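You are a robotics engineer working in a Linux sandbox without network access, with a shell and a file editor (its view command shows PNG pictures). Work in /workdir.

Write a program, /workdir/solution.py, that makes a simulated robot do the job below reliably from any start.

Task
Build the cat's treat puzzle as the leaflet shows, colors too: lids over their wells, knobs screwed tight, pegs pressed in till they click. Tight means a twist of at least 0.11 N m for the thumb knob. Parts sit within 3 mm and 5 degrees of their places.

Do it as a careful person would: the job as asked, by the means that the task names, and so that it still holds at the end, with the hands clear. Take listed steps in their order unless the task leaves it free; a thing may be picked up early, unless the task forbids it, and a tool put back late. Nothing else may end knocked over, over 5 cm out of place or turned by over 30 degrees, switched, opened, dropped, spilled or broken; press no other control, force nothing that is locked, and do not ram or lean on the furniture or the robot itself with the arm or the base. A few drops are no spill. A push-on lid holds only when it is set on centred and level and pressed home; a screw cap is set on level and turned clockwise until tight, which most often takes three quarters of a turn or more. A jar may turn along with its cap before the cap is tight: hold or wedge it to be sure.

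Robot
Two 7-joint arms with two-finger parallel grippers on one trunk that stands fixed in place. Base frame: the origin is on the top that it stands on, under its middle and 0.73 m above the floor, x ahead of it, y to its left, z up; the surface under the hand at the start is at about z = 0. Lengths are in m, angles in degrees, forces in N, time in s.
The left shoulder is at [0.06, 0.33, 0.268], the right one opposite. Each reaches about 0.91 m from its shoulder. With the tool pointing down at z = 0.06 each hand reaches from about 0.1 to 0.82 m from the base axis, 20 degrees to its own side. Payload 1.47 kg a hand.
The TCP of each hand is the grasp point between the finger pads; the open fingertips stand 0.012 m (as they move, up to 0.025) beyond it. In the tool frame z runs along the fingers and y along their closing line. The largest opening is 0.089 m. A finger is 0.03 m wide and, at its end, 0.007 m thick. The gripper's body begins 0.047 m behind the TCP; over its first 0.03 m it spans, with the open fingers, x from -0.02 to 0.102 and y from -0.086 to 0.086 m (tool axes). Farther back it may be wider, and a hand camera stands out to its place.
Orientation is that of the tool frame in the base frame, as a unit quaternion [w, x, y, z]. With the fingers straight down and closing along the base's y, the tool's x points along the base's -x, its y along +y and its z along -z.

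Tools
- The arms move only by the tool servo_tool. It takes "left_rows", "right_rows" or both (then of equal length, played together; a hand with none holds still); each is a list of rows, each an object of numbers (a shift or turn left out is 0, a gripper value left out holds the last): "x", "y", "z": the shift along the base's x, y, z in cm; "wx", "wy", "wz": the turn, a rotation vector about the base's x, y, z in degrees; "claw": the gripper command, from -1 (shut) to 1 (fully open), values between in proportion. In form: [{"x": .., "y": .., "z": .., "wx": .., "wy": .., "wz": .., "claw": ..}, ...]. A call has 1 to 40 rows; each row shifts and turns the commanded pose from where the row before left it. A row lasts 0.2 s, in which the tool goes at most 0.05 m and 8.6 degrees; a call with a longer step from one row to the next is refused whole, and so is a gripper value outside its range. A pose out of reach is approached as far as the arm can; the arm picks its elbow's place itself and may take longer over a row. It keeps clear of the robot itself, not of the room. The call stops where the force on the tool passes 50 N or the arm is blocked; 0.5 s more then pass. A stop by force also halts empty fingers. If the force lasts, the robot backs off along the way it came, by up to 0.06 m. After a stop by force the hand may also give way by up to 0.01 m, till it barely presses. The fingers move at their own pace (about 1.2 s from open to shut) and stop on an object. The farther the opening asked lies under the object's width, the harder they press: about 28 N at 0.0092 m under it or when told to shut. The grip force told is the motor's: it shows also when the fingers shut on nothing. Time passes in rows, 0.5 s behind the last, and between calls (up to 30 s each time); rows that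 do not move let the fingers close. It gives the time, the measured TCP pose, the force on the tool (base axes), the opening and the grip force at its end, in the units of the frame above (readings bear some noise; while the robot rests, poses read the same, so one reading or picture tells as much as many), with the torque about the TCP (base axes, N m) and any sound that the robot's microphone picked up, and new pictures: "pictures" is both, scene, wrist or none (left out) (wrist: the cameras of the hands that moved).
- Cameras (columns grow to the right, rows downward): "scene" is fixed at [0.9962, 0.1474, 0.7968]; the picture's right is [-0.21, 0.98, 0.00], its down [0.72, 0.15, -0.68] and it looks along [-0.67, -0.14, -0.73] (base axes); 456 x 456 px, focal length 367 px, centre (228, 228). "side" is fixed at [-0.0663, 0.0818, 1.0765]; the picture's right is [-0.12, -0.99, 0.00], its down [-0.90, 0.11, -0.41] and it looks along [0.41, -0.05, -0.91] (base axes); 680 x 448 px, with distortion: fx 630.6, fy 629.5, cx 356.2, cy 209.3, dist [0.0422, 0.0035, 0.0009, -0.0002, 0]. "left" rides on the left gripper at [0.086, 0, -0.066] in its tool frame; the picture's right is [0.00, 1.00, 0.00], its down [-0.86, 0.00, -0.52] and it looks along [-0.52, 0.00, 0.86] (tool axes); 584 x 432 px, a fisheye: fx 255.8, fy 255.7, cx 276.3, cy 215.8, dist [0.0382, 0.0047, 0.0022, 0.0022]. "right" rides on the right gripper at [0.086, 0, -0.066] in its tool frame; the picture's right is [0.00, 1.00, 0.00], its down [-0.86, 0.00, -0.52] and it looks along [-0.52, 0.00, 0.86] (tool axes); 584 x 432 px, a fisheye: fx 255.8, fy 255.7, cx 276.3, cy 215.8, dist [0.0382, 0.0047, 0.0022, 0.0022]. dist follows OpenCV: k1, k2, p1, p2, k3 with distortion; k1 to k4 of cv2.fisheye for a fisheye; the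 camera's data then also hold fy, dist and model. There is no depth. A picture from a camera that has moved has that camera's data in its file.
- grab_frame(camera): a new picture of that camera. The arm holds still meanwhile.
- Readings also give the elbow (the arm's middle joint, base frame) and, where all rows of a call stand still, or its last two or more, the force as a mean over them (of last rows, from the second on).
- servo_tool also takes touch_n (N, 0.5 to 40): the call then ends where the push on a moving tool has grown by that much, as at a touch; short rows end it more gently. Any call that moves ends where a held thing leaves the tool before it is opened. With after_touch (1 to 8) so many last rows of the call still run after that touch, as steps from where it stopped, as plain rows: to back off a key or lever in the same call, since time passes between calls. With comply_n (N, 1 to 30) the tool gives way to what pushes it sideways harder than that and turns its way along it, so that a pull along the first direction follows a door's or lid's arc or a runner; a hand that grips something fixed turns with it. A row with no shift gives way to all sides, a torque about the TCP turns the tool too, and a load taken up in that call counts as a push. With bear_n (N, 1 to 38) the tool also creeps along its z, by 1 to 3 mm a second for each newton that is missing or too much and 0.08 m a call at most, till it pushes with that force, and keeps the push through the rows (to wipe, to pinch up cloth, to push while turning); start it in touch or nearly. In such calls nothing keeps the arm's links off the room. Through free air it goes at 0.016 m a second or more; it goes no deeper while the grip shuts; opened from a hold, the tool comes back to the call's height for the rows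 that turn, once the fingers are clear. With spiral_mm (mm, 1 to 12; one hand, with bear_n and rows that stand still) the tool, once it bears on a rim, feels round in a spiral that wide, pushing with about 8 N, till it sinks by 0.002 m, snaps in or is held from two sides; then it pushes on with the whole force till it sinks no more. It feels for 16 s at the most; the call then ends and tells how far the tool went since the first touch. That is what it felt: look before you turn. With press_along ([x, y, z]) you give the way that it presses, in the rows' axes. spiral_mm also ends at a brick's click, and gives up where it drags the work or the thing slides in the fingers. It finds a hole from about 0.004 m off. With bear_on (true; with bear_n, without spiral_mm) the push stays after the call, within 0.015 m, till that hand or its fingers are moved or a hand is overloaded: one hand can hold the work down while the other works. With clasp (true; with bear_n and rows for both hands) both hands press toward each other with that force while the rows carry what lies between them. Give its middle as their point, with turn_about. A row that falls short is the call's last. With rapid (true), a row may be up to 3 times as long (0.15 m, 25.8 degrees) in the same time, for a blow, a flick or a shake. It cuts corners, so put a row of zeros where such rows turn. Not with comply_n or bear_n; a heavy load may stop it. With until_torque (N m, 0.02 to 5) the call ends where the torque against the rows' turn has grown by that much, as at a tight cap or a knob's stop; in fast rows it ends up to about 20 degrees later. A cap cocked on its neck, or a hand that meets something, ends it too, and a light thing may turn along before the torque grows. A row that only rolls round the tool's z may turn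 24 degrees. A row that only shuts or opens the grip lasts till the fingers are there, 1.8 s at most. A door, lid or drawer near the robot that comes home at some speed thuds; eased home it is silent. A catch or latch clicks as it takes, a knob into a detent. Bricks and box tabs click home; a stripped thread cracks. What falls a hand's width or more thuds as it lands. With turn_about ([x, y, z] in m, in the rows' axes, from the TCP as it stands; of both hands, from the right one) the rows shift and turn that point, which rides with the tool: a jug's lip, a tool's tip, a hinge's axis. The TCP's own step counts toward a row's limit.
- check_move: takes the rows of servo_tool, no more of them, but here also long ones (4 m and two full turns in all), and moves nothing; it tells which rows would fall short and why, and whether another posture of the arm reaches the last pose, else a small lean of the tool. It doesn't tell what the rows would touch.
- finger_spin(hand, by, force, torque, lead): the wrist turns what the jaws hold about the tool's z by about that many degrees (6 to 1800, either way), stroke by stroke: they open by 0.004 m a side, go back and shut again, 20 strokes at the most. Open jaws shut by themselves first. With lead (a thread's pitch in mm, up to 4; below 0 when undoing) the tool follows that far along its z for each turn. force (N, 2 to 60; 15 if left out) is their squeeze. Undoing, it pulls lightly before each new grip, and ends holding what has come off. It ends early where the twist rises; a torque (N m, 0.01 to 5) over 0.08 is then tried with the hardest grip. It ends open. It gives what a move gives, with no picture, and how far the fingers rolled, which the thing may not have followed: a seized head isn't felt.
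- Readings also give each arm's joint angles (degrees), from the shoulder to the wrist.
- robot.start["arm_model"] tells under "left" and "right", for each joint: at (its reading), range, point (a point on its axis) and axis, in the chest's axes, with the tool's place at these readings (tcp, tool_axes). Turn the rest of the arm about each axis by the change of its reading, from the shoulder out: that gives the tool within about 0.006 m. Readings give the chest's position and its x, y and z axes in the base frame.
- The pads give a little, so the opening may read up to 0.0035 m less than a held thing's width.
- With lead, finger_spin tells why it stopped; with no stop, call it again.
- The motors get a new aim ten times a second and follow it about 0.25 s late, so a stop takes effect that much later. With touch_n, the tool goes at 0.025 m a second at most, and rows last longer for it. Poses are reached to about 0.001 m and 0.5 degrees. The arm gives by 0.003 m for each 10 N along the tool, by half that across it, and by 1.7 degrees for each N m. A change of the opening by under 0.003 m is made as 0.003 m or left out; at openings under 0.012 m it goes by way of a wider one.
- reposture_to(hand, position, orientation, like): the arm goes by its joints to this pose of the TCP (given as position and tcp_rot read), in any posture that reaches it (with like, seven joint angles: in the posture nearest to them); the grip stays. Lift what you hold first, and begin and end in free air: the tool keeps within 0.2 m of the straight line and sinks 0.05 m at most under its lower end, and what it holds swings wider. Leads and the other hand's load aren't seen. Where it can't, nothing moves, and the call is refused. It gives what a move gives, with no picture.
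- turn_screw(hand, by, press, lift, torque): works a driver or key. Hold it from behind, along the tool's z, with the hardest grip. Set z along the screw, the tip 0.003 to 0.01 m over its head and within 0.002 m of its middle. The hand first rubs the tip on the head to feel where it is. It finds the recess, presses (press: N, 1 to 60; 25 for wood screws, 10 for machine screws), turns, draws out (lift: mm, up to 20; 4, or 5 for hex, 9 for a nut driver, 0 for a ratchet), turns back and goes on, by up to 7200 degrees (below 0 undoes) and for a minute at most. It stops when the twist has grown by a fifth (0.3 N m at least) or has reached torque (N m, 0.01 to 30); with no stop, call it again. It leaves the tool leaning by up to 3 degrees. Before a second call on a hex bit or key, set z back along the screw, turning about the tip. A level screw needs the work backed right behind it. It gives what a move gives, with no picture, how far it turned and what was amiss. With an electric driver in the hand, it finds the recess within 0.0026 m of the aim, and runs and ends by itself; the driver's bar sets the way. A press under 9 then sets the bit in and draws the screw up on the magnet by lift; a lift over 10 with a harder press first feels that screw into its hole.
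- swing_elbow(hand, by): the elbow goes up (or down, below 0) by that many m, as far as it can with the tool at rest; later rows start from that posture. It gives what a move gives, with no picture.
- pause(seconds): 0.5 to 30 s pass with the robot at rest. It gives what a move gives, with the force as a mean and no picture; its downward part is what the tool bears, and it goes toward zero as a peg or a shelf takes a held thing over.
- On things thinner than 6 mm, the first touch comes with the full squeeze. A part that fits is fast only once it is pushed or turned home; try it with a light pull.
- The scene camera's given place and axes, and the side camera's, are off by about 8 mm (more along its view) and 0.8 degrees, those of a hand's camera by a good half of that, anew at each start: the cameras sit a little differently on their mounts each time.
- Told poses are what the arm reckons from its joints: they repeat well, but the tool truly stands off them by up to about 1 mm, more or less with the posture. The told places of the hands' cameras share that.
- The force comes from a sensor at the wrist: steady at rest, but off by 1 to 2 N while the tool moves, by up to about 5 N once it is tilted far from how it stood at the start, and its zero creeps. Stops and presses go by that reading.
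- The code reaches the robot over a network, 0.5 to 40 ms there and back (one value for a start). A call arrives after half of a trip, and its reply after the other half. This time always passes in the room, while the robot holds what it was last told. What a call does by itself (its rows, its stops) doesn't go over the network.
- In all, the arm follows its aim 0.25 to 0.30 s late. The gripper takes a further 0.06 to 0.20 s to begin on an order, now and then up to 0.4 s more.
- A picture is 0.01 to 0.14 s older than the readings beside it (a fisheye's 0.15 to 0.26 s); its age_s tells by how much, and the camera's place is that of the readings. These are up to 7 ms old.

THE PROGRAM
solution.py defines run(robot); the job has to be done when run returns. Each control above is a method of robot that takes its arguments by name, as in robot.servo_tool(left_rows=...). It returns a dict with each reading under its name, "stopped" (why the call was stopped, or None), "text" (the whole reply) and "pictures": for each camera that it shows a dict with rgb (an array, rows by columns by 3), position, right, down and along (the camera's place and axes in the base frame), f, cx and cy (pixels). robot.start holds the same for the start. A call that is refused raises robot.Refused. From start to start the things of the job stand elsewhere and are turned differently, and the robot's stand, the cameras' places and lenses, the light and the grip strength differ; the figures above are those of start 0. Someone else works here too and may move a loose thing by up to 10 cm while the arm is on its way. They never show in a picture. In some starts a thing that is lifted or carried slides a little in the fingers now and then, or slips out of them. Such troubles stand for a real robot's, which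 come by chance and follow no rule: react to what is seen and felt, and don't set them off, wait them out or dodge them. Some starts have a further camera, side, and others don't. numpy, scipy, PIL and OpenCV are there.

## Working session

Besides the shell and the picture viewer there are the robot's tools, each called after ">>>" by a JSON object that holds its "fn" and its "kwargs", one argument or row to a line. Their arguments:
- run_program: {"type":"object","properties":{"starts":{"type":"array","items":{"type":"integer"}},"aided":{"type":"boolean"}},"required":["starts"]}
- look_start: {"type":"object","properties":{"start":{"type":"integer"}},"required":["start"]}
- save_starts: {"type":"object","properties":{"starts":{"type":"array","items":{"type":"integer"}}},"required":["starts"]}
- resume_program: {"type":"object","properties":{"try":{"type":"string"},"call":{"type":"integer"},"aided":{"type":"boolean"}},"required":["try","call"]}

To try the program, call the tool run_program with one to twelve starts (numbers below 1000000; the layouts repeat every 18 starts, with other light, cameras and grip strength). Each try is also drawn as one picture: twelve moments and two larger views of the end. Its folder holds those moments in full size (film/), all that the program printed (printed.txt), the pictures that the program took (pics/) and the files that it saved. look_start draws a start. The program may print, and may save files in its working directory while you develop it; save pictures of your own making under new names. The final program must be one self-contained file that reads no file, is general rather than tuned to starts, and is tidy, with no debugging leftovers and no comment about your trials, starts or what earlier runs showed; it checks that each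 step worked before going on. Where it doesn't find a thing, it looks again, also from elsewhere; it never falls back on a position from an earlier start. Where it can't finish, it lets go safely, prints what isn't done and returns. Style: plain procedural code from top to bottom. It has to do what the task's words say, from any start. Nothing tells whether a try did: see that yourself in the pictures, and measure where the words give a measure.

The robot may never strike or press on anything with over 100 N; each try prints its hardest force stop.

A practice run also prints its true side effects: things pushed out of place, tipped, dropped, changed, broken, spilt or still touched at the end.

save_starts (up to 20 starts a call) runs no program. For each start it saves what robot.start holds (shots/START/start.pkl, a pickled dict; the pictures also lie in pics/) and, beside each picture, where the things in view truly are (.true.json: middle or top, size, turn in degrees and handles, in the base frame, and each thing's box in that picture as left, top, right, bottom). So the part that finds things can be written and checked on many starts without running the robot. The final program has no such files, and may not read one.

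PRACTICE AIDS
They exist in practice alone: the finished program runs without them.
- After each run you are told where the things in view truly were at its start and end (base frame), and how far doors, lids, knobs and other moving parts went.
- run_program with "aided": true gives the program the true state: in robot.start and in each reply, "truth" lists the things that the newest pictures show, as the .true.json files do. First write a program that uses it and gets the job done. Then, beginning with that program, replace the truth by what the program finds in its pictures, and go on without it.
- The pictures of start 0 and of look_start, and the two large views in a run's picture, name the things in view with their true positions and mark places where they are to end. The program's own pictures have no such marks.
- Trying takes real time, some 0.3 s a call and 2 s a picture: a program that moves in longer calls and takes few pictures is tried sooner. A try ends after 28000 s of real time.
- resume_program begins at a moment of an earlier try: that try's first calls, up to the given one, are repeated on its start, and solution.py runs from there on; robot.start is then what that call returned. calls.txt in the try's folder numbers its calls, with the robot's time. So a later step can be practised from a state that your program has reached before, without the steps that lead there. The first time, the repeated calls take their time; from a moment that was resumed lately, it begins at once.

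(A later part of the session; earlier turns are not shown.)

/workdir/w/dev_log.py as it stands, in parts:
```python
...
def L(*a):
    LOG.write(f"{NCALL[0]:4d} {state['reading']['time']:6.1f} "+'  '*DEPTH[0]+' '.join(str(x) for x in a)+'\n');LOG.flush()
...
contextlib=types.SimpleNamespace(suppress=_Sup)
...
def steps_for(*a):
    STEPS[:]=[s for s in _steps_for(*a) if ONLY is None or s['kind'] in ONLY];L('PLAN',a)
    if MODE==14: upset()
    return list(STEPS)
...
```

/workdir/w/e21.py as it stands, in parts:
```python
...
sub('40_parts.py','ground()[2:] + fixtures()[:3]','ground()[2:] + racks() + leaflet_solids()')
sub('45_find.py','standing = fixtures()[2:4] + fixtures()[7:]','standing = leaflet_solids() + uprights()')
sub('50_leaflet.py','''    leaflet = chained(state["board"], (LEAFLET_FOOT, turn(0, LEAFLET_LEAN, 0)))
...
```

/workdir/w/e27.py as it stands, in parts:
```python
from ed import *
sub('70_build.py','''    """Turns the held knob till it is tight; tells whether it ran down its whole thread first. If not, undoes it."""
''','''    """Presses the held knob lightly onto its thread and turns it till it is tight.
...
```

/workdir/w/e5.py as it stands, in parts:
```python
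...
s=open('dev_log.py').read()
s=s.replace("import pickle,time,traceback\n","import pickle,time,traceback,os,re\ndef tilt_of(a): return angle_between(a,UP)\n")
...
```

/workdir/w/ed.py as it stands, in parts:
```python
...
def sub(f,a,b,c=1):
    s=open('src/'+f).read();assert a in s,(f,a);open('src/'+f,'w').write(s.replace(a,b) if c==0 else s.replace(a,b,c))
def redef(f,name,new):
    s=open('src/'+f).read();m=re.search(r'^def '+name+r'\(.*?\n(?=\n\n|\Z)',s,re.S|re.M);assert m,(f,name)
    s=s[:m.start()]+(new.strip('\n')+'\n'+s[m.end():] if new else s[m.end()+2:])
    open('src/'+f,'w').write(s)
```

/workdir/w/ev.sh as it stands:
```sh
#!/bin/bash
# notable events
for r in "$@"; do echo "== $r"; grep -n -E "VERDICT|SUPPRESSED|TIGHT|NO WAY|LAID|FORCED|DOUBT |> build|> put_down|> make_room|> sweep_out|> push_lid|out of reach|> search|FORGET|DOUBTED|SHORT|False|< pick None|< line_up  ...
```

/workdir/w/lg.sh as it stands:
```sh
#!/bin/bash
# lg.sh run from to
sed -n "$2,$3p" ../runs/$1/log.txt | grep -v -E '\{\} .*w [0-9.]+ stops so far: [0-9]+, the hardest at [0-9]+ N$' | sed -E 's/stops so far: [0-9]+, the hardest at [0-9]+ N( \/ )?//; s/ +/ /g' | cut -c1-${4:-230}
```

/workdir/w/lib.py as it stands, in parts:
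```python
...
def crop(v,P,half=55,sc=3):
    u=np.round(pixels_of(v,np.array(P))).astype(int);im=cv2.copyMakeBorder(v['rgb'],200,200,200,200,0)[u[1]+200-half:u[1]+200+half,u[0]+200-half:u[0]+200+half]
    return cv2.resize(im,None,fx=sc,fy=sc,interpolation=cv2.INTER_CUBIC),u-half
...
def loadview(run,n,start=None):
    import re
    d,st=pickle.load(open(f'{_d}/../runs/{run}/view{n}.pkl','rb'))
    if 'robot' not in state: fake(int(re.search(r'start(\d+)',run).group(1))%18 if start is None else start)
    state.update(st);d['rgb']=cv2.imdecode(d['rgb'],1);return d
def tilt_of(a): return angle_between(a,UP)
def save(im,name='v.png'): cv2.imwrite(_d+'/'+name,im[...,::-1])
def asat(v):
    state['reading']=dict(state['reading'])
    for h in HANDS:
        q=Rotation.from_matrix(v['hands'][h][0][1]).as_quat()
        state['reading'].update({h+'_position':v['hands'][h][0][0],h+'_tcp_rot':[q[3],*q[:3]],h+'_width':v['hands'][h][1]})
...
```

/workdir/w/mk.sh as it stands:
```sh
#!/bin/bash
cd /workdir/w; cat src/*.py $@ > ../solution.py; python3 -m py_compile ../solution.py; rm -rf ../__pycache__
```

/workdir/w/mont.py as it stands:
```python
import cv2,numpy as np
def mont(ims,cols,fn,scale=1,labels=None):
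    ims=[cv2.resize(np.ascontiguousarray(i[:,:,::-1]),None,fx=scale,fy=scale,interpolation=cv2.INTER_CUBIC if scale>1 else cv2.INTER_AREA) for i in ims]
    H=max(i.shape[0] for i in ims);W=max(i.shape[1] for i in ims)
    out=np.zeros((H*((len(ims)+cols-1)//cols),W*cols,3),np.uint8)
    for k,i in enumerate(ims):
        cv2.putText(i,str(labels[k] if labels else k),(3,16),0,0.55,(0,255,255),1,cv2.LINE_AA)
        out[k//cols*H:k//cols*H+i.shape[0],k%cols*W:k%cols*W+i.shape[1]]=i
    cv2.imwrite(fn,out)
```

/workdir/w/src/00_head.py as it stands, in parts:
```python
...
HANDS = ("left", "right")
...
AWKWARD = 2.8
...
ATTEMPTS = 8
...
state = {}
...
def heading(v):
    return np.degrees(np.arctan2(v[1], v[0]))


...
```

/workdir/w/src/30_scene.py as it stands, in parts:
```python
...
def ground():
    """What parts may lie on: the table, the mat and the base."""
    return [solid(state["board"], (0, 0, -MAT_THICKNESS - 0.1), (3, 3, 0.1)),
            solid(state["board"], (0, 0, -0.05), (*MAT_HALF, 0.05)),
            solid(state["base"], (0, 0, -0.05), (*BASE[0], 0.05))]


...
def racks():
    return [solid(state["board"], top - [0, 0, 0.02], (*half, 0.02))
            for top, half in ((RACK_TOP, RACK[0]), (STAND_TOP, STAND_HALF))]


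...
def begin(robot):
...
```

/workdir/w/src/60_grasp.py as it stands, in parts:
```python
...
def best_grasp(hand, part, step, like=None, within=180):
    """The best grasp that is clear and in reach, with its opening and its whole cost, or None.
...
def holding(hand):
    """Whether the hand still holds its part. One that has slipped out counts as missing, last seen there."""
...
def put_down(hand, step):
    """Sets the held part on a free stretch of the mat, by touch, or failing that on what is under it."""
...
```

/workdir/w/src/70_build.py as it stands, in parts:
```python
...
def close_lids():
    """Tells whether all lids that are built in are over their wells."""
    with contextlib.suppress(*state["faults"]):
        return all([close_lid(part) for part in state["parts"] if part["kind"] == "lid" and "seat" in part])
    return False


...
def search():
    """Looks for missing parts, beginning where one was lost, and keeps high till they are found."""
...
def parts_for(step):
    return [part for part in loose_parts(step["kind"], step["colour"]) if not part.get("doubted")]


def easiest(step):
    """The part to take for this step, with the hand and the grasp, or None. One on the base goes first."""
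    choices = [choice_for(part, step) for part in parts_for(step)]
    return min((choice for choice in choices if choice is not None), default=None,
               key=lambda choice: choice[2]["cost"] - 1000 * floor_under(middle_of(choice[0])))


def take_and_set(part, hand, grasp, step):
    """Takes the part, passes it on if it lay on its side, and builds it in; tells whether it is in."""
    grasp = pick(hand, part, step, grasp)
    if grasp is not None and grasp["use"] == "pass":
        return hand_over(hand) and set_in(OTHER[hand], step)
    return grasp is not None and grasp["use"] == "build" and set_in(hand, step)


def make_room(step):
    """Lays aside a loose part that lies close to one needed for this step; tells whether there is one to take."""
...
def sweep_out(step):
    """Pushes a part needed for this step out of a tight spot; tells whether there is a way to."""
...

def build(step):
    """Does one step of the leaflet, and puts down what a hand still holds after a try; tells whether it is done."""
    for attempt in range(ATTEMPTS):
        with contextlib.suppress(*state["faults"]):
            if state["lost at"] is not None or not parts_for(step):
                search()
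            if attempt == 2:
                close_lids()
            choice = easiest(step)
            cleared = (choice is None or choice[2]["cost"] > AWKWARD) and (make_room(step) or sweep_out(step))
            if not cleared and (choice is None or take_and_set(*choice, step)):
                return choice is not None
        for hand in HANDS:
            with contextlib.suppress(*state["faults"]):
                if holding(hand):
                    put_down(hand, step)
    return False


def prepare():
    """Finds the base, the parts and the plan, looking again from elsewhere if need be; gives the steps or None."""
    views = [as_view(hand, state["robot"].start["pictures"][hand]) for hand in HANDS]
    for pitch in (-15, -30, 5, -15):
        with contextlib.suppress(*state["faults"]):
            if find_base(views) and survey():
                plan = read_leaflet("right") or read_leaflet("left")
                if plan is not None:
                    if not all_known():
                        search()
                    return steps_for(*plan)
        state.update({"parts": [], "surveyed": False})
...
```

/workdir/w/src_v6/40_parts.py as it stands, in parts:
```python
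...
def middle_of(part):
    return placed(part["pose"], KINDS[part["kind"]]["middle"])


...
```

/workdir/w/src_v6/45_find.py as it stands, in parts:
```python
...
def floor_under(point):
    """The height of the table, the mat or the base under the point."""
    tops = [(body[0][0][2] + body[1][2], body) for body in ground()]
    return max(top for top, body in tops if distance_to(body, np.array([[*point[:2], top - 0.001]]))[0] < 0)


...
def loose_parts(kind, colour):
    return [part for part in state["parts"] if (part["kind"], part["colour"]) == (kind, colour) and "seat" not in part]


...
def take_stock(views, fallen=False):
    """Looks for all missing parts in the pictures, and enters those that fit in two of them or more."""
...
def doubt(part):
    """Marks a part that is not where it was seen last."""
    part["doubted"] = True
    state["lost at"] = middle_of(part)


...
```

```bash
cd /workdir/w; cat src/00_head.py | head -120; ./ev.sh 029_start8 029_start933 029_start1237 | cut -c1-130 | grep -v "FORGET\|< line_up\|< set_in\|travel SHORT\|< hand_over\|> search\|put_down" | head -90
```

```text
"""Builds the cat's treat puzzle in the order of its leaflet.

The hand cameras are calibrated on the holes of the puzzle base. Each part is then found by its
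colour, measured by fitting its shape to two pictures, gripped where the hand is clear, measured
again between the fingers, set in by touch and checked. Pegs lie on their sides, so one hand picks
them up and passes them head first to the other, which presses them in.

Lengths are in m and angles in degrees. A pose is a pair (position, rotation matrix).
"""
import contextlib
import functools
import itertools

import cv2
import numpy as np
from scipy.optimize import least_squares
from scipy.spatial.transform import Rotation

HANDS = ("left", "right")
OTHER = {"left": "right", "right": "left"}
SIDE = {"left": 1.0, "right": -1.0}
UP = np.array([0.0, 0.0, 1.0])
DOWN = np.diag([-1.0, 1.0, -1.0])
FULL_OPENING = 0.0888
PAD_HALF = 0.015
CAMERA_IN_TOOL = np.array([0.086, 0.0, -0.066])
CAMERA_TURN = Rotation.from_euler("ZX", [90, -31.2], degrees=True).as_matrix()
CAMERA_AXIS = CAMERA_TURN[:, 2]

# The puzzle base, about the middle of its top: x away from the robot, y to the left.
BASE_THICKNESS = 0.025
STUD_HEIGHT = 0.024
THREAD_START = 0.020
KNOB_SEAT = 0.013
WELL_DEPTH = 0.014
CLICK_TRAVEL = 0.005
SOCKETS = [(0.068, 0.112), (0.068, 0.032)]
PEG_HOLES = [(0.072, -0.040), (0.072, -0.120), (0.040, -0.080), (0.005, -0.120)]
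LID_WELLS = [(0.002, 0.082), (0.002, -0.015)]
STUDS = [(0.002, 0.122), (0.002, 0.025)]
CUP_WELLS = [(-0.062, 0.100), (-0.062, 0.020), (-0.062, -0.060)]
BASE = (np.array([0.100, 0.150]),
        [(xy, 0.0103, "square") for xy in SOCKETS] + [(xy, 0.0062, "round") for xy in PEG_HOLES]
        + [(xy, 0.0158, "round") for xy in LID_WELLS] + [(xy, 0.0216, "round") for xy in CUP_WELLS])

# The project board and what belongs to it, about the middle of its mat.
MAT_HALF = np.array([0.185, 0.400])
MAT_THICKNESS = 0.009
RACK = (np.array([0.020, 0.0925]), [((0.0, y), 0.0066, "round") for y in (-0.0675, -0.0225, 0.0225, 0.0675)])
RACK_TOP = np.array([0.115, -0.2825, 0.017])
STAND_HALF = np.array([0.020, 0.065])
STAND_TOP = np.array([0.115, 0.265, 0.017])
LEAFLET_FOOT = np.array([0.2, 0.0, -0.008])
LEAFLET_LEAN = 29.6
LEAFLET_HALF = 0.213
GEAR = [((-0.17, 0.70, 0), (0.17, 0.25, 0.08)), ((0.10, 0.85, 0), (0.15, 0.30, 0.25)),
        ((-0.08, -0.62, 0), (0.11, 0.14, 0.05))]
TALLEST_LOOSE = 0.105
PLAN_MIDDLE = np.array([0.0, -0.10, 0.045])
PLAN_SCALE = 0.348

LEAST_SCORE = 0.3
GOOD_SCORE = 0.45
LEAST_EDGES = 25
LEAST_ROOM = 0.0015
ROUTE_ROOM = 0.018
SHOULDER_ROOM = 0.27
FLOOR_CREDIT = 0.004
STAND_OFF = 0.06
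HOVER = 0.012
NICHE = 0.025
AWKWARD = 2.8
SWEEP = 0.04
TOUCH = 4
ARM_GIVE = 0.00025
PUSH_STEP = 0.003
SEATING_FORCE = 10
CLICK_FORCE = 41
KNOB_TORQUE = 0.16
KNOB_LEAD = 0.00125
ATTEMPTS = 8
LEVEL_SLACK = (0.02, 0.02, 0.0004, 0.3, 0.3, 30)

state = {}


# ---------------------------------------------------------------- geometry

def unit(v):
    return v / (np.linalg.norm(v, axis=-1, keepdims=True) + 1e-12)


def turn(*degrees):
    """The rotation matrix of a rotation vector."""
    return cv2.Rodrigues(np.radians(np.array(degrees, float).ravel()))[0]


def turn_between(first, second):
    """The rotation vector that takes one orientation to another."""
    return np.degrees(Rotation.from_matrix(second @ first.T).as_rotvec())


def turn_apart(first, second):
    """The angle by which two poses differ."""
    return np.degrees(np.arccos(np.clip((np.sum(first[1] * second[1]) - 1) / 2, -1, 1)))


def close_to(first, second, shift, rotation):
    return np.linalg.norm(first[0] - second[0]) < shift and turn_apart(first, second) < rotation


def heading(v):
    return np.degrees(np.arctan2(v[1], v[0]))


def angle_between(first, second):
    return np.degrees(np.arccos(np.clip(unit(first) @ unit(second), -1, 1)))


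def turn_onto(first, second):
== 029_start8
53: 64 118.2 > build (<step lid teal [0.002 0.082 0. ]>)
   107: 98 169.2 < sits_right False  
   108: 98 169.2 doubt DOUBT <teal lid [0.3664 0.1477 0.0402] tilt0.2 yaw90.0>
164: 135 218.2 > build (<step lid teal [ 0.002 -0.015 0. ]>)
356: 247 705.8 > build (<step cup red [-0.062 0.1 -0.014]>)
483: 315 821.7 > build (<step cup blue [-0.062 -0.06 -0.014]
   500: 328 848.7 < close_on False  
   501: 328 848.7 < pick None  
   509: 332 858.1 doubt DOUBT <blue cup [0.2072 0.416 0.0282] tilt0.1 yaw40.5>
   510: 332 858.1 confirmed False <blue cup [0.2072 0.416 0.0282] tilt0.1 yaw40.5>
   511: 332 858.1 < pick None  
613: 393 962.3 > build (<step short peg orange [ 0.072 -0.12
   623: 399 976.8 doubt DOUBT <green tall peg [ 0.5537 -0.2287 0.016 ] tilt104.7 yaw58.1>
   624: 399 976.8 confirmed False <orange short peg [ 0.434 -0.2124 0.0173] tilt90.0 yaw-12.8>
   625: 399 976.8 < pick None  
879: 572 1245.8 > build (<step tall peg green [ 0.005 -0.12 
   908: 587 1278.7  right {} [ 0.504 -0.2646 0.2048] F [ 1.3 0.6 -0.8] w 0.0 heard: thud / stopped in row 13 (right hand): the hel
1139: 740 1506.1 > build (<step drum white [0.068 0.072 0.02
   1220: 770 1551.1 VERDICT OK [] []
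== 029_start933
53: 64 116.3 > build (<step lid teal [0.002 0.082 0. ]>)
   75: 77 138.5 FORCED DROP <teal lid [0.3933 0.0703 0.0824] tilt2.7 yaw95.6>
132: 112 196.1 > build (<step lid teal [ 0.002 -0.015 0. ]>)
   153: 125 217.0 FORCED DROP <teal lid [ 0.3982 -0.0825 0.0842] tilt0.5 yaw14.6>
268: 195 483.2 > build (<step knob white [0.002 0.025 0.013]
   296: 209 511.3 FORCED DROP <white knob [ 0.3202 -0.2502 0.0475] tilt0.1 yaw22.0>
410: 282 770.7 > build (<step cup red [-0.062 0.1 -0.014]>)
   433: 294 789.1 FORCED DROP <red cup [0.2576 0.0293 0.0827] tilt0.3 yaw33.3>
491: 329 845.8 > build (<step cup yellow [-0.062 0.02 -0.014
568: 372 921.0 > build (<step cup blue [-0.062 -0.06 -0.014]
   591: 385 941.9 FORCED DROP <blue cup [ 0.3023 -0.0104 0.064 ] tilt0.5 yaw0.3>
   592: 386 943.7  left {} [ 0.3026 -0.0096 0.0922] F [0.5 0.3 0.6] w 0.0 stopped in row 1 (left hand): the held thing left the to
650: 420 996.6 > build (<step short peg orange [ 0.072 -0.12
   654: 420 996.6 > make_room (<step short peg orange [ 0.072 -0.12 -0.012]>)
   682: 431 1027.3 FORCED DROP <green tall peg [ 0.3792 -0.2503 0.0392] tilt90.5 yaw96.3>
809: 515 1160.3 > build (<step short peg orange [ 0.04 -0.08
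   831: 530 1185.4 FORCED DROP <orange short peg [ 0.3294 -0.3436 0.0445] tilt84.5 yaw-127.9>
950: 616 1323.2 > build (<step tall peg green [ 0.072 -0.04 
   973: 628 1348.8 FORCED DROP <green tall peg [ 0.4391 -0.1975 0.0664] tilt85.7 yaw55.9>
1056: 690 1438.8 > build (<step tall peg green [ 0.005 -0.12
1209: 786 1580.1 > build (<step post brown [ 0.068 0.032 -0.
   1232: 799 1600.1  left {} [0.4535 0.2163 0.2289] F [0.2 0.3 0.4] w 0.0279 heard: thud
   1233: 799 1600.1 FORCED DROP <brown post [0.4537 0.2159 0.1889] tilt0.2 yaw90.9>
1308: 848 1674.8 > build (<step drum white [0.068 0.072 0.02
   1389: 883 1731.7 VERDICT BAD ['lid [0.9 0.1 0. ] tilt180 dy2'] []
== 029_start1237
53: 64 113.7 > build (<step post brown [ 0.068 0.112 -0.014]
   77: 76 139.1 FORCED DROP <brown post [0.434 0.1606 0.0968] tilt0.3 yaw89.1>
   108: 96 173.3  left {'bear_n': 10, 'spiral_mm': 4} [0.4312 0.1607 0.1494] F [ 0.2 -1.7 7. ] w 0.02 the left tool went since the
   110: 96 173.3 < lower_in False  
   135: 112 192.4  left {'bear_n': 10, 'spiral_mm': 4} [0.4316 0.1605 0.1352] F [-0.3 -0.5 0.1] w 0.02 the left tool went since th
149: 119 200.4 > build (<step post brown [ 0.068 0.032 -0.01
   172: 132 221.7  left {} [0.4334 0.0811 0.2306] F [-0.3 -0.2 -0.2] w 0.0281 heard: thud
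   173: 132 221.7 FORCED DROP <brown post [0.4331 0.0814 0.1891] tilt0.2 yaw89.7>
   191: 144 240.3 doubt DOUBT <brown post [0.3934 0.1328 0.044 ] tilt89.2 yaw90.0>
   192: 144 240.3 confirmed False <brown post [0.3934 0.1328 0.044 ] tilt89.2 yaw90.0>
   193: 144 240.3 < pick None  
307: 214 370.7 > build (<step drum white [0.068 0.072 0.025]
   344: 228 394.4  left {} [0.3779 0.3456 0.2097] F [ 0.7 -0.2 -0.5] w 0.0496 heard: thud
   345: 228 394.4 FORCED DROP <white drum [0.3779 0.3457 0.1747] tilt0.2 yaw91.7>
   473: 304 514.7 VERDICT BAD ['post [-2.5 -0.3 0. ] tilt0 dy1'] []
```

```bash
cd /workdir/w; ./lg.sh 029_start8 86 135 170; ./lg.sh 029_start933 153 205 150 | grep -v "rims\|fit "
```

```text
 84 154.1 > push (right,10)
 85 154.8 p [0.3667 0.1359 0.065 ] [-1.4 -0.5 3.3]
 86 155.6 p [0.3665 0.1358 0.0648] [0.2 0. 7.1]
 87 156.4 p [0.3664 0.1358 0.0646] [ 0. -0.1 10.9]
 88 157.6 p [0.3664 0.1359 0.0646] [-0.1 0.2 0.4]
 88 157.6 < push None cpu0.0 
 88 157.6 height_over 5.1
 88 157.6 height_over 5.1
 88 157.6 < lower_in True cpu0.0 
 90 160.5 > sits_right (right,<teal lid [0.3664 0.1476 0.0402] tilt0.0 yaw90.0>)
 92 161.6 shoot right 23
 95 165.6 shoot right 24
 95 165.6 rims [199, 175] of [208, 192]
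 95 165.6 measure_base True [0.3643 0.0497 0.0345] [-0.2 0.03 0.01]
 95 165.6 fit sits_right [0.32 0.17] -16 moved [ 0.6 -0. 0.4] [-0.1 0. -5.2]
 95 165.6 fit best_fit [0.68 0.66] 155 moved [-0.1 0.4 7. ] [ 9.2 -1.7 -0.4]
 98 169.2 shoot right 25
 98 169.2 rims [202, 167, 270] of [208, 192, 272]
 98 169.2 measure_base True [0.3644 0.0497 0.0344] [-0.11 0.12 0.02]
 98 169.2 fit sits_right [0.31 0.18 0.52] 31 moved [-1. -0.1 0.8] [-0.1 0.1 0.4]
 98 169.2 fit best_fit [0.68 0.65 0.78] 257 moved [-0.2 0.2 7. ] [ 9.2 -1.6 -0.7]
 98 169.2 < sits_right False cpu0.6 
 98 169.2 doubt DOUBT <teal lid [0.3664 0.1477 0.0402] tilt0.2 yaw90.0>
 98 169.2 < set_in False cpu1.2 
 98 169.2 > search ()
 102 177.8 * swing_elbow right {'hand': 'right', 'by': 0.06944524401520857} [ 0.3998 -0.4295 0.2982] F [ 0.2 -0.2 0. ] w 0.0502 
 105 181.9 shoot left 26
 108 184.3 shoot left 27
 108 184.3 FORGET <teal lid [0.3664 0.1477 0.0402] tilt0.2 yaw90.0>
 108 184.3 FOUND <teal lid [0.3671 0.1477 0.0466] tilt8.7 yaw89.1> 0.91
 108 184.3 < search None cpu0.9 
 108 184.3 best_grasp right <teal lid [ 0.5507 -0.1939 0.0144] tilt12.7 yaw179.0> <move w0.074 c2.20 room4.1 op0.086> [[ 0.5534 -0.2051 0.0273] tilt12.7 yaw-91.1]
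 108 184.3 best_grasp left <teal lid [0.3671 0.1477 0.0466] tilt8.7 yaw89.1> <build w0.042 c0.07 room8.1 op0.054> [[0.3671 0.1329 0.0642] tilt8.7 yaw89.1]
 108 184.3 > pick (left,<teal lid [0.3671 0.1477 0.0466] tilt8.7 yaw89.1>,<step lid teal [0.002 0.082 0. ]>,<build w0.042 c0.07 room8.1 op0.054>)
 111 188.0 shoot left 28
 111 188.0 fit best_fit [0.86] 114 moved [-0.2 0.1 0.3] [-0.2 1.8 0.5]
 111 188.0 fit confirmed [0.52] 47 moved [ 0.3 -0.6 0.1] [-0. 0. -1.3]
 111 188.0 confirmed True <teal lid [0.3669 0.1478 0.0469] tilt8.8 yaw89.3>
 111 188.0 best_grasp left <teal lid [0.3669 0.1478 0.0469] tilt8.8 yaw89.3> <build w0.042 c0.01 room7.6 op0.054> [[0.3676 0.1331 0.0646] tilt8.8 yaw89.3]
 114 192.2 shoot left 29
 114 192.2 fit best_fit [0.84 0.54] 161 moved [ 0.3 -0. 0.5] [ 0.1 -3.8 -0.6]
 114 192.2 fit confirmed [0.52 0.32] 53 moved [ 0.2 -0.5 0.5] [-0.1 0. -1.1]
 114 192.2 confirmed True <teal lid [0.3672 0.1478 0.0474] tilt8.7 yaw89.2>
 114 192.2 best_grasp left <teal lid [0.3672 0.1478 0.0474] tilt8.7 yaw89.2> <build w0.042 c0.01 room8.4 op0.054> [[0.3665 0.133 0.065 ] tilt8.7 yaw89.2]
 114 192.2 > close_on (left,<teal lid [0.3672 0.1478 0.0474] tilt8.7 yaw89.2>,<build w0.042 c0.01 room8.4 op0.054>)
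 118 197.6 * servo_tool left {'touch_n': 4} [0.367 0.1317 0.0651] F [-0.1 -0.1 0.3] w 0.054 
 119 199.0 < close_on True cpu0.0 grip [ 2.7804 0. 26.05 ] axis [-0.0054 0.0002 -1. ] x [-1. -0.0025 0.0054]
 119 199.0 > lift (left,0.025)
 120 200.4 * servo_tool left {'comply_n': 2} [0.3669 0.1317 0.0651] F [-0.2 -0.1 0.5] w 0.0414 
 121 202.4 * servo_tool left {'touch_n': 4} [0.367 0.1327 0.09 ] F [-0.1 -0.2 -0.3] w 0.0414 
 125 217.0 FORCED DROP <teal lid [ 0.3982 -0.0825 0.0842] tilt0.5 yaw14.6>
 126 218.6 travel SHORT right [[0.367 0.039 0.0965] tilt0.2 yaw-89.8] [[ 0.3865 -0.0855 0.1044] tilt0.3 yaw-165.5] [ 37.4 -0.3 -0.4 139.8 -0.5 40.6 22
 126 218.6 FORGET <teal lid [ 0.3983 -0.0825 0.0843] tilt0.4 yaw14.6>
 126 218.6 < line_up None cpu0.1 
 126 218.6 < set_in False cpu0.1 
 126 218.6 > search ()
 131 223.9 shoot right 31
 134 229.7 shoot right 32
 134 229.7 FOUND <teal lid [ 0.3945 -0.1388 0.0153] tilt0.9 yaw9.3> 0.8
 134 229.7 < search None cpu0.8 
 134 229.7 best_grasp right <teal lid [ 0.3945 -0.1388 0.0153] tilt0.9 yaw9.3> <build w0.042 c0.43 room6.1 op0.048> [[ 0.3824 -0.1408 0.0348] tilt0.9 
 134 229.7 > pick (right,<teal lid [ 0.3945 -0.1388 0.0153] tilt0.9 yaw9.3>,<step lid teal [ 0.002 -0.015 0. ]>,<build w0.042 c0.43 room6.1 op0.048>)
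 137 233.4 shoot right 33
 137 233.4 confirmed True <teal lid [ 0.3944 -0.1382 0.0144] tilt0.0 yaw9.3>
 137 233.4 best_grasp right <teal lid [ 0.3944 -0.1382 0.0144] tilt0.0 yaw9.3> <build w0.042 c0.31 room5.6 op0.048> [[ 0.3826 -0.1402 0.0341] tilt0.0 
 140 239.7 shoot right 34
 140 239.7 confirmed True <teal lid [ 0.3939 -0.1386 0.015 ] tilt0.0 yaw9.1>
 140 239.7 best_grasp right <teal lid [ 0.3939 -0.1386 0.015 ] tilt0.0 yaw9.1> <build w0.042 c0.24 room6.0 op0.048> [[ 0.3821 -0.1405 0.0347] tilt0.0 
 140 239.7 > close_on (right,<teal lid [ 0.3939 -0.1386 0.015 ] tilt0.0 yaw9.1>,<build w0.042 c0.24 room6.0 op0.048>)
 144 245.4 * servo_tool right {'touch_n': 4} [ 0.3822 -0.1412 0.0339] F [ 0.3 -0.4 -0.1] w 0.0477 
 145 247.3 < close_on True cpu0.0 grip [-4.1627 0. 25.2048] axis [ 0.0017 -0.0038 -1. ] x [ 1. -0.0008 0.0017]
 145 247.3 > lift (right,0.025)
 146 248.9 < lift True cpu0.0 
 146 248.9 < pick <build w0.042 c0.24 room6.0 op0.048> cpu0.5 
 146 248.9 > set_in (right,<step lid teal [ 0.002 -0.015 0. ]>)
 146 248.9 > line_up (right,<step lid teal [ 0.002 -0.015 0. ]>)
 149 254.5 shoot right 35
 149 254.5 measure_grip True grip [-4.2317 -0.2617 25.156 ] axis [ 0.0014 -0.0038 -1. ] x [ 1. -0.0017 0.0014]
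 149 254.5 measure_base True [0.3645 0.0499 0.0341] [0.03 0.01 0.23]
 152 257.2 < line_up [[ 0.002 -0.015 0. ] tilt180.0 yaw-90.0] cpu0.5 
 152 257.2 > lower_in (right,[[ 0.002 -0.015 0. ] tilt180.0 yaw-90.0],<step lid teal [ 0.002 -0.015 0. ]>)
 152 257.2 height_over 26.8
 153 259.7 * servo_tool right {'touch_n': 4} [0.3676 0.0396 0.0663] F [ 0.2 -0.2 -0.8] w 0.0412 stopped in row 10 (right hand): TOUCH
 153 259.7 height_over 7.0
 153 259.7 > push (right,10)
 154 260.4 p [0.3674 0.0398 0.0647] [ 1.9 -0.1 2.3]
 155 261.2 p [0.3676 0.0397 0.0644] [1. 0.8 6. ]
 156 262.0 p [0.3676 0.04 0.0643] [1.8 0.3 9.8]
 157 263.2 p [0.3676 0.04 0.0644] [1.4 0. 1. ]
 157 263.2 < push None cpu0.0 
 157 263.2 height_over 5.1
 157 263.2 height_over 5.1
 157 263.2 < lower_in True cpu0.0 
 159 265.7 > sits_right (right,<teal lid [0.3665 0.0509 0.0401] tilt0.0 yaw90.2>)
 161 266.8 shoot right 36
 164 271.1 shoot right 37
```

```bash
cd /workdir/w; cat > t91.py <<'E'
from lib import *
ims=[]
for n in (18,19,31,32,33,34,36,37):
    v=loadview('029_start933',n)
    for t in v['truth']:
        if 'lid' in t['name'] and np.linalg.norm(np.array(t['centre'])-v['pose'][0])<0.27:
            im,off=crop(v,t['centre'],55,3);cv2.putText(im,f"{n} tilt{t['tilt']}",(5,20),0,0.6,(255,255,0));ims.append(im)
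ims=ims[:12]
while len(ims)%4: ims.append(ims[0]*0)
save(np.vstack([np.hstack(ims[k:k+4]) for k in range(0,len(ims),4)]))
E
python3 t91.py
```

```text
(no output)
```

View /workdir/w/v.png

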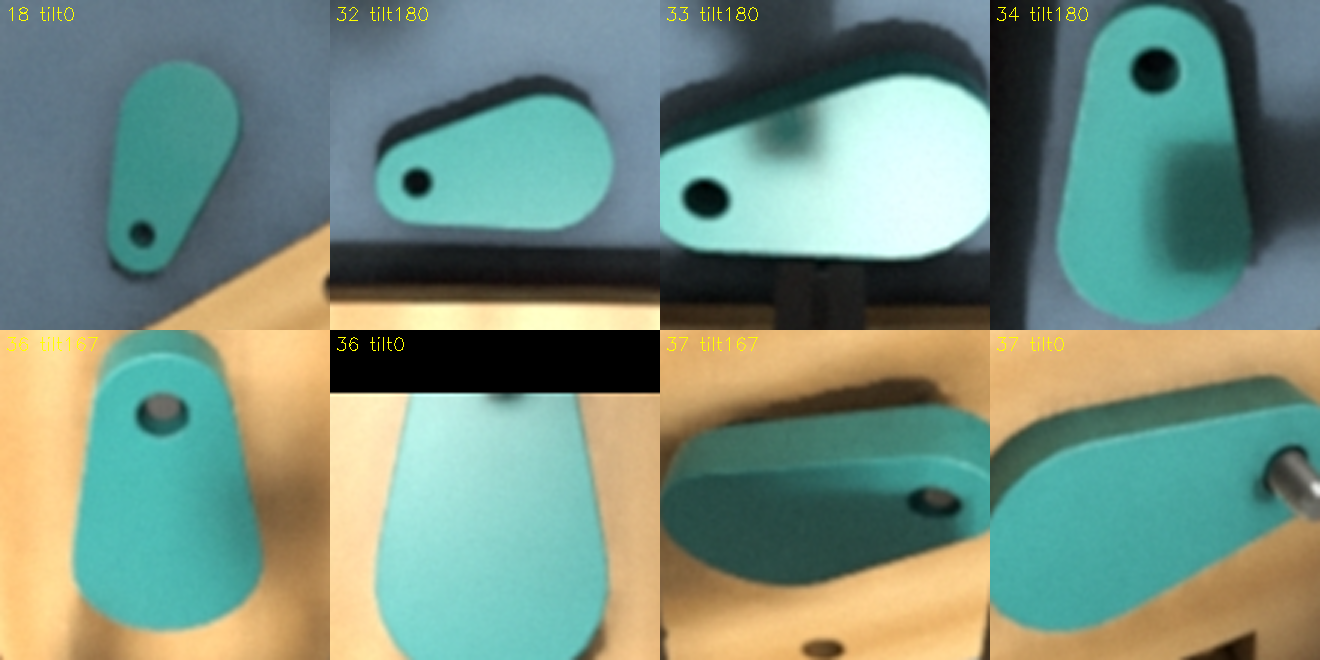

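```bash
cd /workdir/w; cp -r src src_v7; cat > e28.py <<'E'
from ed import *
sub('45_find.py','''    """The height of the table, the mat or the base under the point."""
    tops = [(body[0][0][2] + body[1][2], body) for body in ground()]''','''    """The height of the table, the mat, the base or the peg rack under the point."""
    tops = [(body[0][0][2] + body[1][2], body) for body in ground() + racks()[:1]]''')
E
python3 e28.py; cat > t92.py <<'E'
from lib import *
for a in (31,33,35,37):
    V=[loadview('029_start1035',n) for n in (a,a+1)];asat(V[-1])
    for v in V: v.pop('tints',None)
    take_stock(V,fallen=True)
    for p in loose_parts('lid','teal'):
        print(a,middle_of(p),tilt_of(p['pose'][1][:,2]),heading(p['pose'][1][:,0]),p['score'],floor_under(middle_of(p)))
        step=[s for s in steps_for(*eval([l for l in open('../runs/029_start1035/log.txt') if 'PLAN' in l][0].split('PLAN')[1])) if s['kind']=='lid'][1]
        state['surveyed']=True
        g=best_grasp('right',p,step);print(g and (g['use'],g['cost'],g['room']))
E
python3 t92.py; grep PLAN ../runs/029_start1035/log.txt
```

```text
31 [ 0.485  -0.2392  0.0291] 2.9828374982057886 59.30846585828189 0.7449640358376418 0.025502637760589537
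('build', np.float64(1.321640442306378), np.float64(0.002171278544534312))
33 [ 0.4845 -0.2395  0.0295] 1.7668900622852464 58.81294263443841 0.7756715746577812 0.025502637760589537
('build', np.float64(1.1715083173724454), np.float64(0.0028916112002940527))
35 [ 0.4779 -0.2597  0.0583] 57.73515354141811 145.16871640607144 0.4422976025922988 0.025502637760589537
('tip', 0.05861342729346407, 0.01)
37 [ 0.49   -0.2402  0.0233] 6.854460099222448 57.39475890466022 0.484882658945801 0.025502637760589537
None
  65  117.9 PLAN (['red', 'yellow', 'blue'], ['tall peg', 'short peg', 'short peg', 'tall peg'])
```

```bash
cd /workdir/w; cat > e29.py <<'E'
from ed import *
redef('70_build.py','build','''
def build(step):
    """Does one step of the leaflet; tells whether it is done.

    Parts that cannot be got at are measured anew before the step is given up.
    What a hand still holds after a try is put down.
    """
    dead_ends = 0
    for attempt in range(ATTEMPTS):
        with contextlib.suppress(*state["faults"]):
            if state["lost at"] is not None or not parts_for(step):
                search()
            if attempt == 2:
                close_lids()
            choice = easiest(step)
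            cleared = (choice is None or choice[2]["cost"] > AWKWARD) and (make_room(step) or sweep_out(step))
            if not cleared and choice is None:
                dead_ends += 1
                if dead_ends > 1:
                    return False
                for part in parts_for(step):
                    doubt(part)
            elif not cleared and take_and_set(*choice, step):
                return True
        for hand in HANDS:
            with contextlib.suppress(*state["faults"]):
                if holding(hand):
                    put_down(hand, step)
    return False
''')
E
python3 e29.py; cat dev_r8b.py; grep -n "^ *12[6-9] \|^ *15[3-5] " ../runs/029_start1035/calls.txt | cut -c1-150
```

```text
def run(robot):
  try:
    start0=pickle.load(open('/workdir/shots/8/start.pkl','rb'))
    for k in('arm_model','chest position','chest axes'): robot.start.setdefault(k,start0[k])
    begin(robot)
    d,st=pickle.load(open('/workdir/runs/023_start8/view86.pkl','rb'))
    state.update(st)
    steps=state['steps']=[s for s in steps_for(['red','yellow','blue'],['tall peg','short peg','short peg','tall peg']) ]
    step=[s for s in steps if s['kind']=='tall peg' and abs(s['seat'][0][0]-0.005)<1e-6][0]
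    L('RESULT',build(step))
  except Exception: print(traceback.format_exc())
126:126 215.0 s servo_tool
127:127 218.1 s servo_tool
128:128 219.7 s servo_tool
129:129 220.4 s servo_tool
153:153 249.3 s pause
154:154 249.4 s grab_frame
155:155 266.2 s servo_tool
```

```bash
cd /workdir/w; cat > dev_r9.py <<'E'
MODE=0
def run(robot):
  try:
    start0=pickle.load(open('/workdir/shots/9/start.pkl','rb'))
    for k in('arm_model','chest position','chest axes'): robot.start.setdefault(k,start0[k])
    begin(robot)
    d,st=pickle.load(open('/workdir/runs/029_start1035/view39.pkl','rb'))
    state.update(st)
    steps=state['steps']=[s for s in steps_for(['red','yellow','blue'],['tall peg','short peg','short peg','tall peg']) ]
    step=[s for s in steps if s['kind']=='lid'][1]
    L('RESULT',build(step))
  except Exception: print(traceback.format_exc())
E
./mk.sh dev_log.py dev_r9.py
```

```text
(no output)
```

>>> {"fn": "resume_program", "kwargs": {
  "try": "029_start1035",
  "call": 154,
  "aided": true
}}

```text
start 1035: the program ran to its end; ended at 316 s after 33 calls; force stops 0; side effects: none; picture: runs/030_start1035/film.png
truly, at the start (base frame, m): treat cup middle [0.218, 0.355, 0.028], turned 47.0 degrees; treat cup middle [0.314, 0.425, 0.028], turned 144.0 degrees; treat cup middle [0.224, 0.285, 0.028], turned 159.0 degrees; swivel lid middle [0.375, -0.179, 0.015], turned -90.0 degrees; swivel lid middle [0.538, -0.356, 0.014], turned -109.0 degrees; forked post middle [0.475, 0.35, 0.059], turned -90.0 degrees; forked post middle [0.475, 0.28, 0.059], turned -90.0 degrees; tipping drum middle [0.452, 0.429, 0.045], turned -53.0 degrees; tall peg middle [0.501, 0.001, 0.018], turned -153.0 degrees; short peg middle [0.535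, -0.072, 0.018], turned 176.0 degrees; short peg middle [0.433, -0.325, 0.018], turned 75.0 degrees; tall peg middle [0.437, -0.275, 0.018], turned 164.0 degrees; thumb knob middle [0.22, -0.199, 0.019], turned -118.0 degrees; thumb knob middle [0.252, -0.26, 0.019], turned -81.0 degrees; puzzle base middle [0.365, 0.05, 0.033], turned -90.0 degrees; blue project board middle [0.36, 0.05, 0.013], turned -90.0 degrees
truly, at the end (base frame, m): treat cup middle [0.218, 0.355, 0.028], turned 47.0 degrees; treat cup middle [0.314, 0.425, 0.028], turned 144.0 degrees; treat cup middle [0.224, 0.285, 0.028], turned 159.0 degrees; swivel lid middle [0.367, 0.148, 0.04], turned -91.0 degrees; swivel lid middle [0.367, 0.051, 0.04], turned -90.0 degrees; forked post middle [0.475, 0.35, 0.059], turned -90.0 degrees; forked post middle [0.475, 0.28, 0.059], turned -90.0 degrees; tipping drum middle [0.452, 0.429, 0.045], turned -53.0 degrees; tall peg middle [0.501, 0.001, 0.018], turned -153.0 degrees; short peg middle [0.535, -0.072, 0.018], turned 176.0 degrees; short peg middle [0.433, -0.325, 0.018], turned 75.0 degrees; tall peg middle [0.437, -0.275, 0.018], turned 164.0 degrees; thumb knob middle [0.22, -0.199, 0.019], turned -118.0 degrees; thumb knob middle [0.252, -0.26, 0.019], turned -81.0 degrees; puzzle base middle [0.365, 0.05, 0.033], turned -90.0 degrees; blue project board middle [0.36, 0.05, 0.013], turned -90.0 degrees
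```

```bash
cd /workdir/w; ./mk.sh; wc -l ../solution.py; grep -n "open(\|pickle\|truth" ../solution.py; awk 'length>120' ../solution.py | wc -l; md5sum ../solution.py
```

```text
2289 ../solution.py
0
1b84f62d41bb6f4cf80f53f3e1f50416  ../solution.py
```

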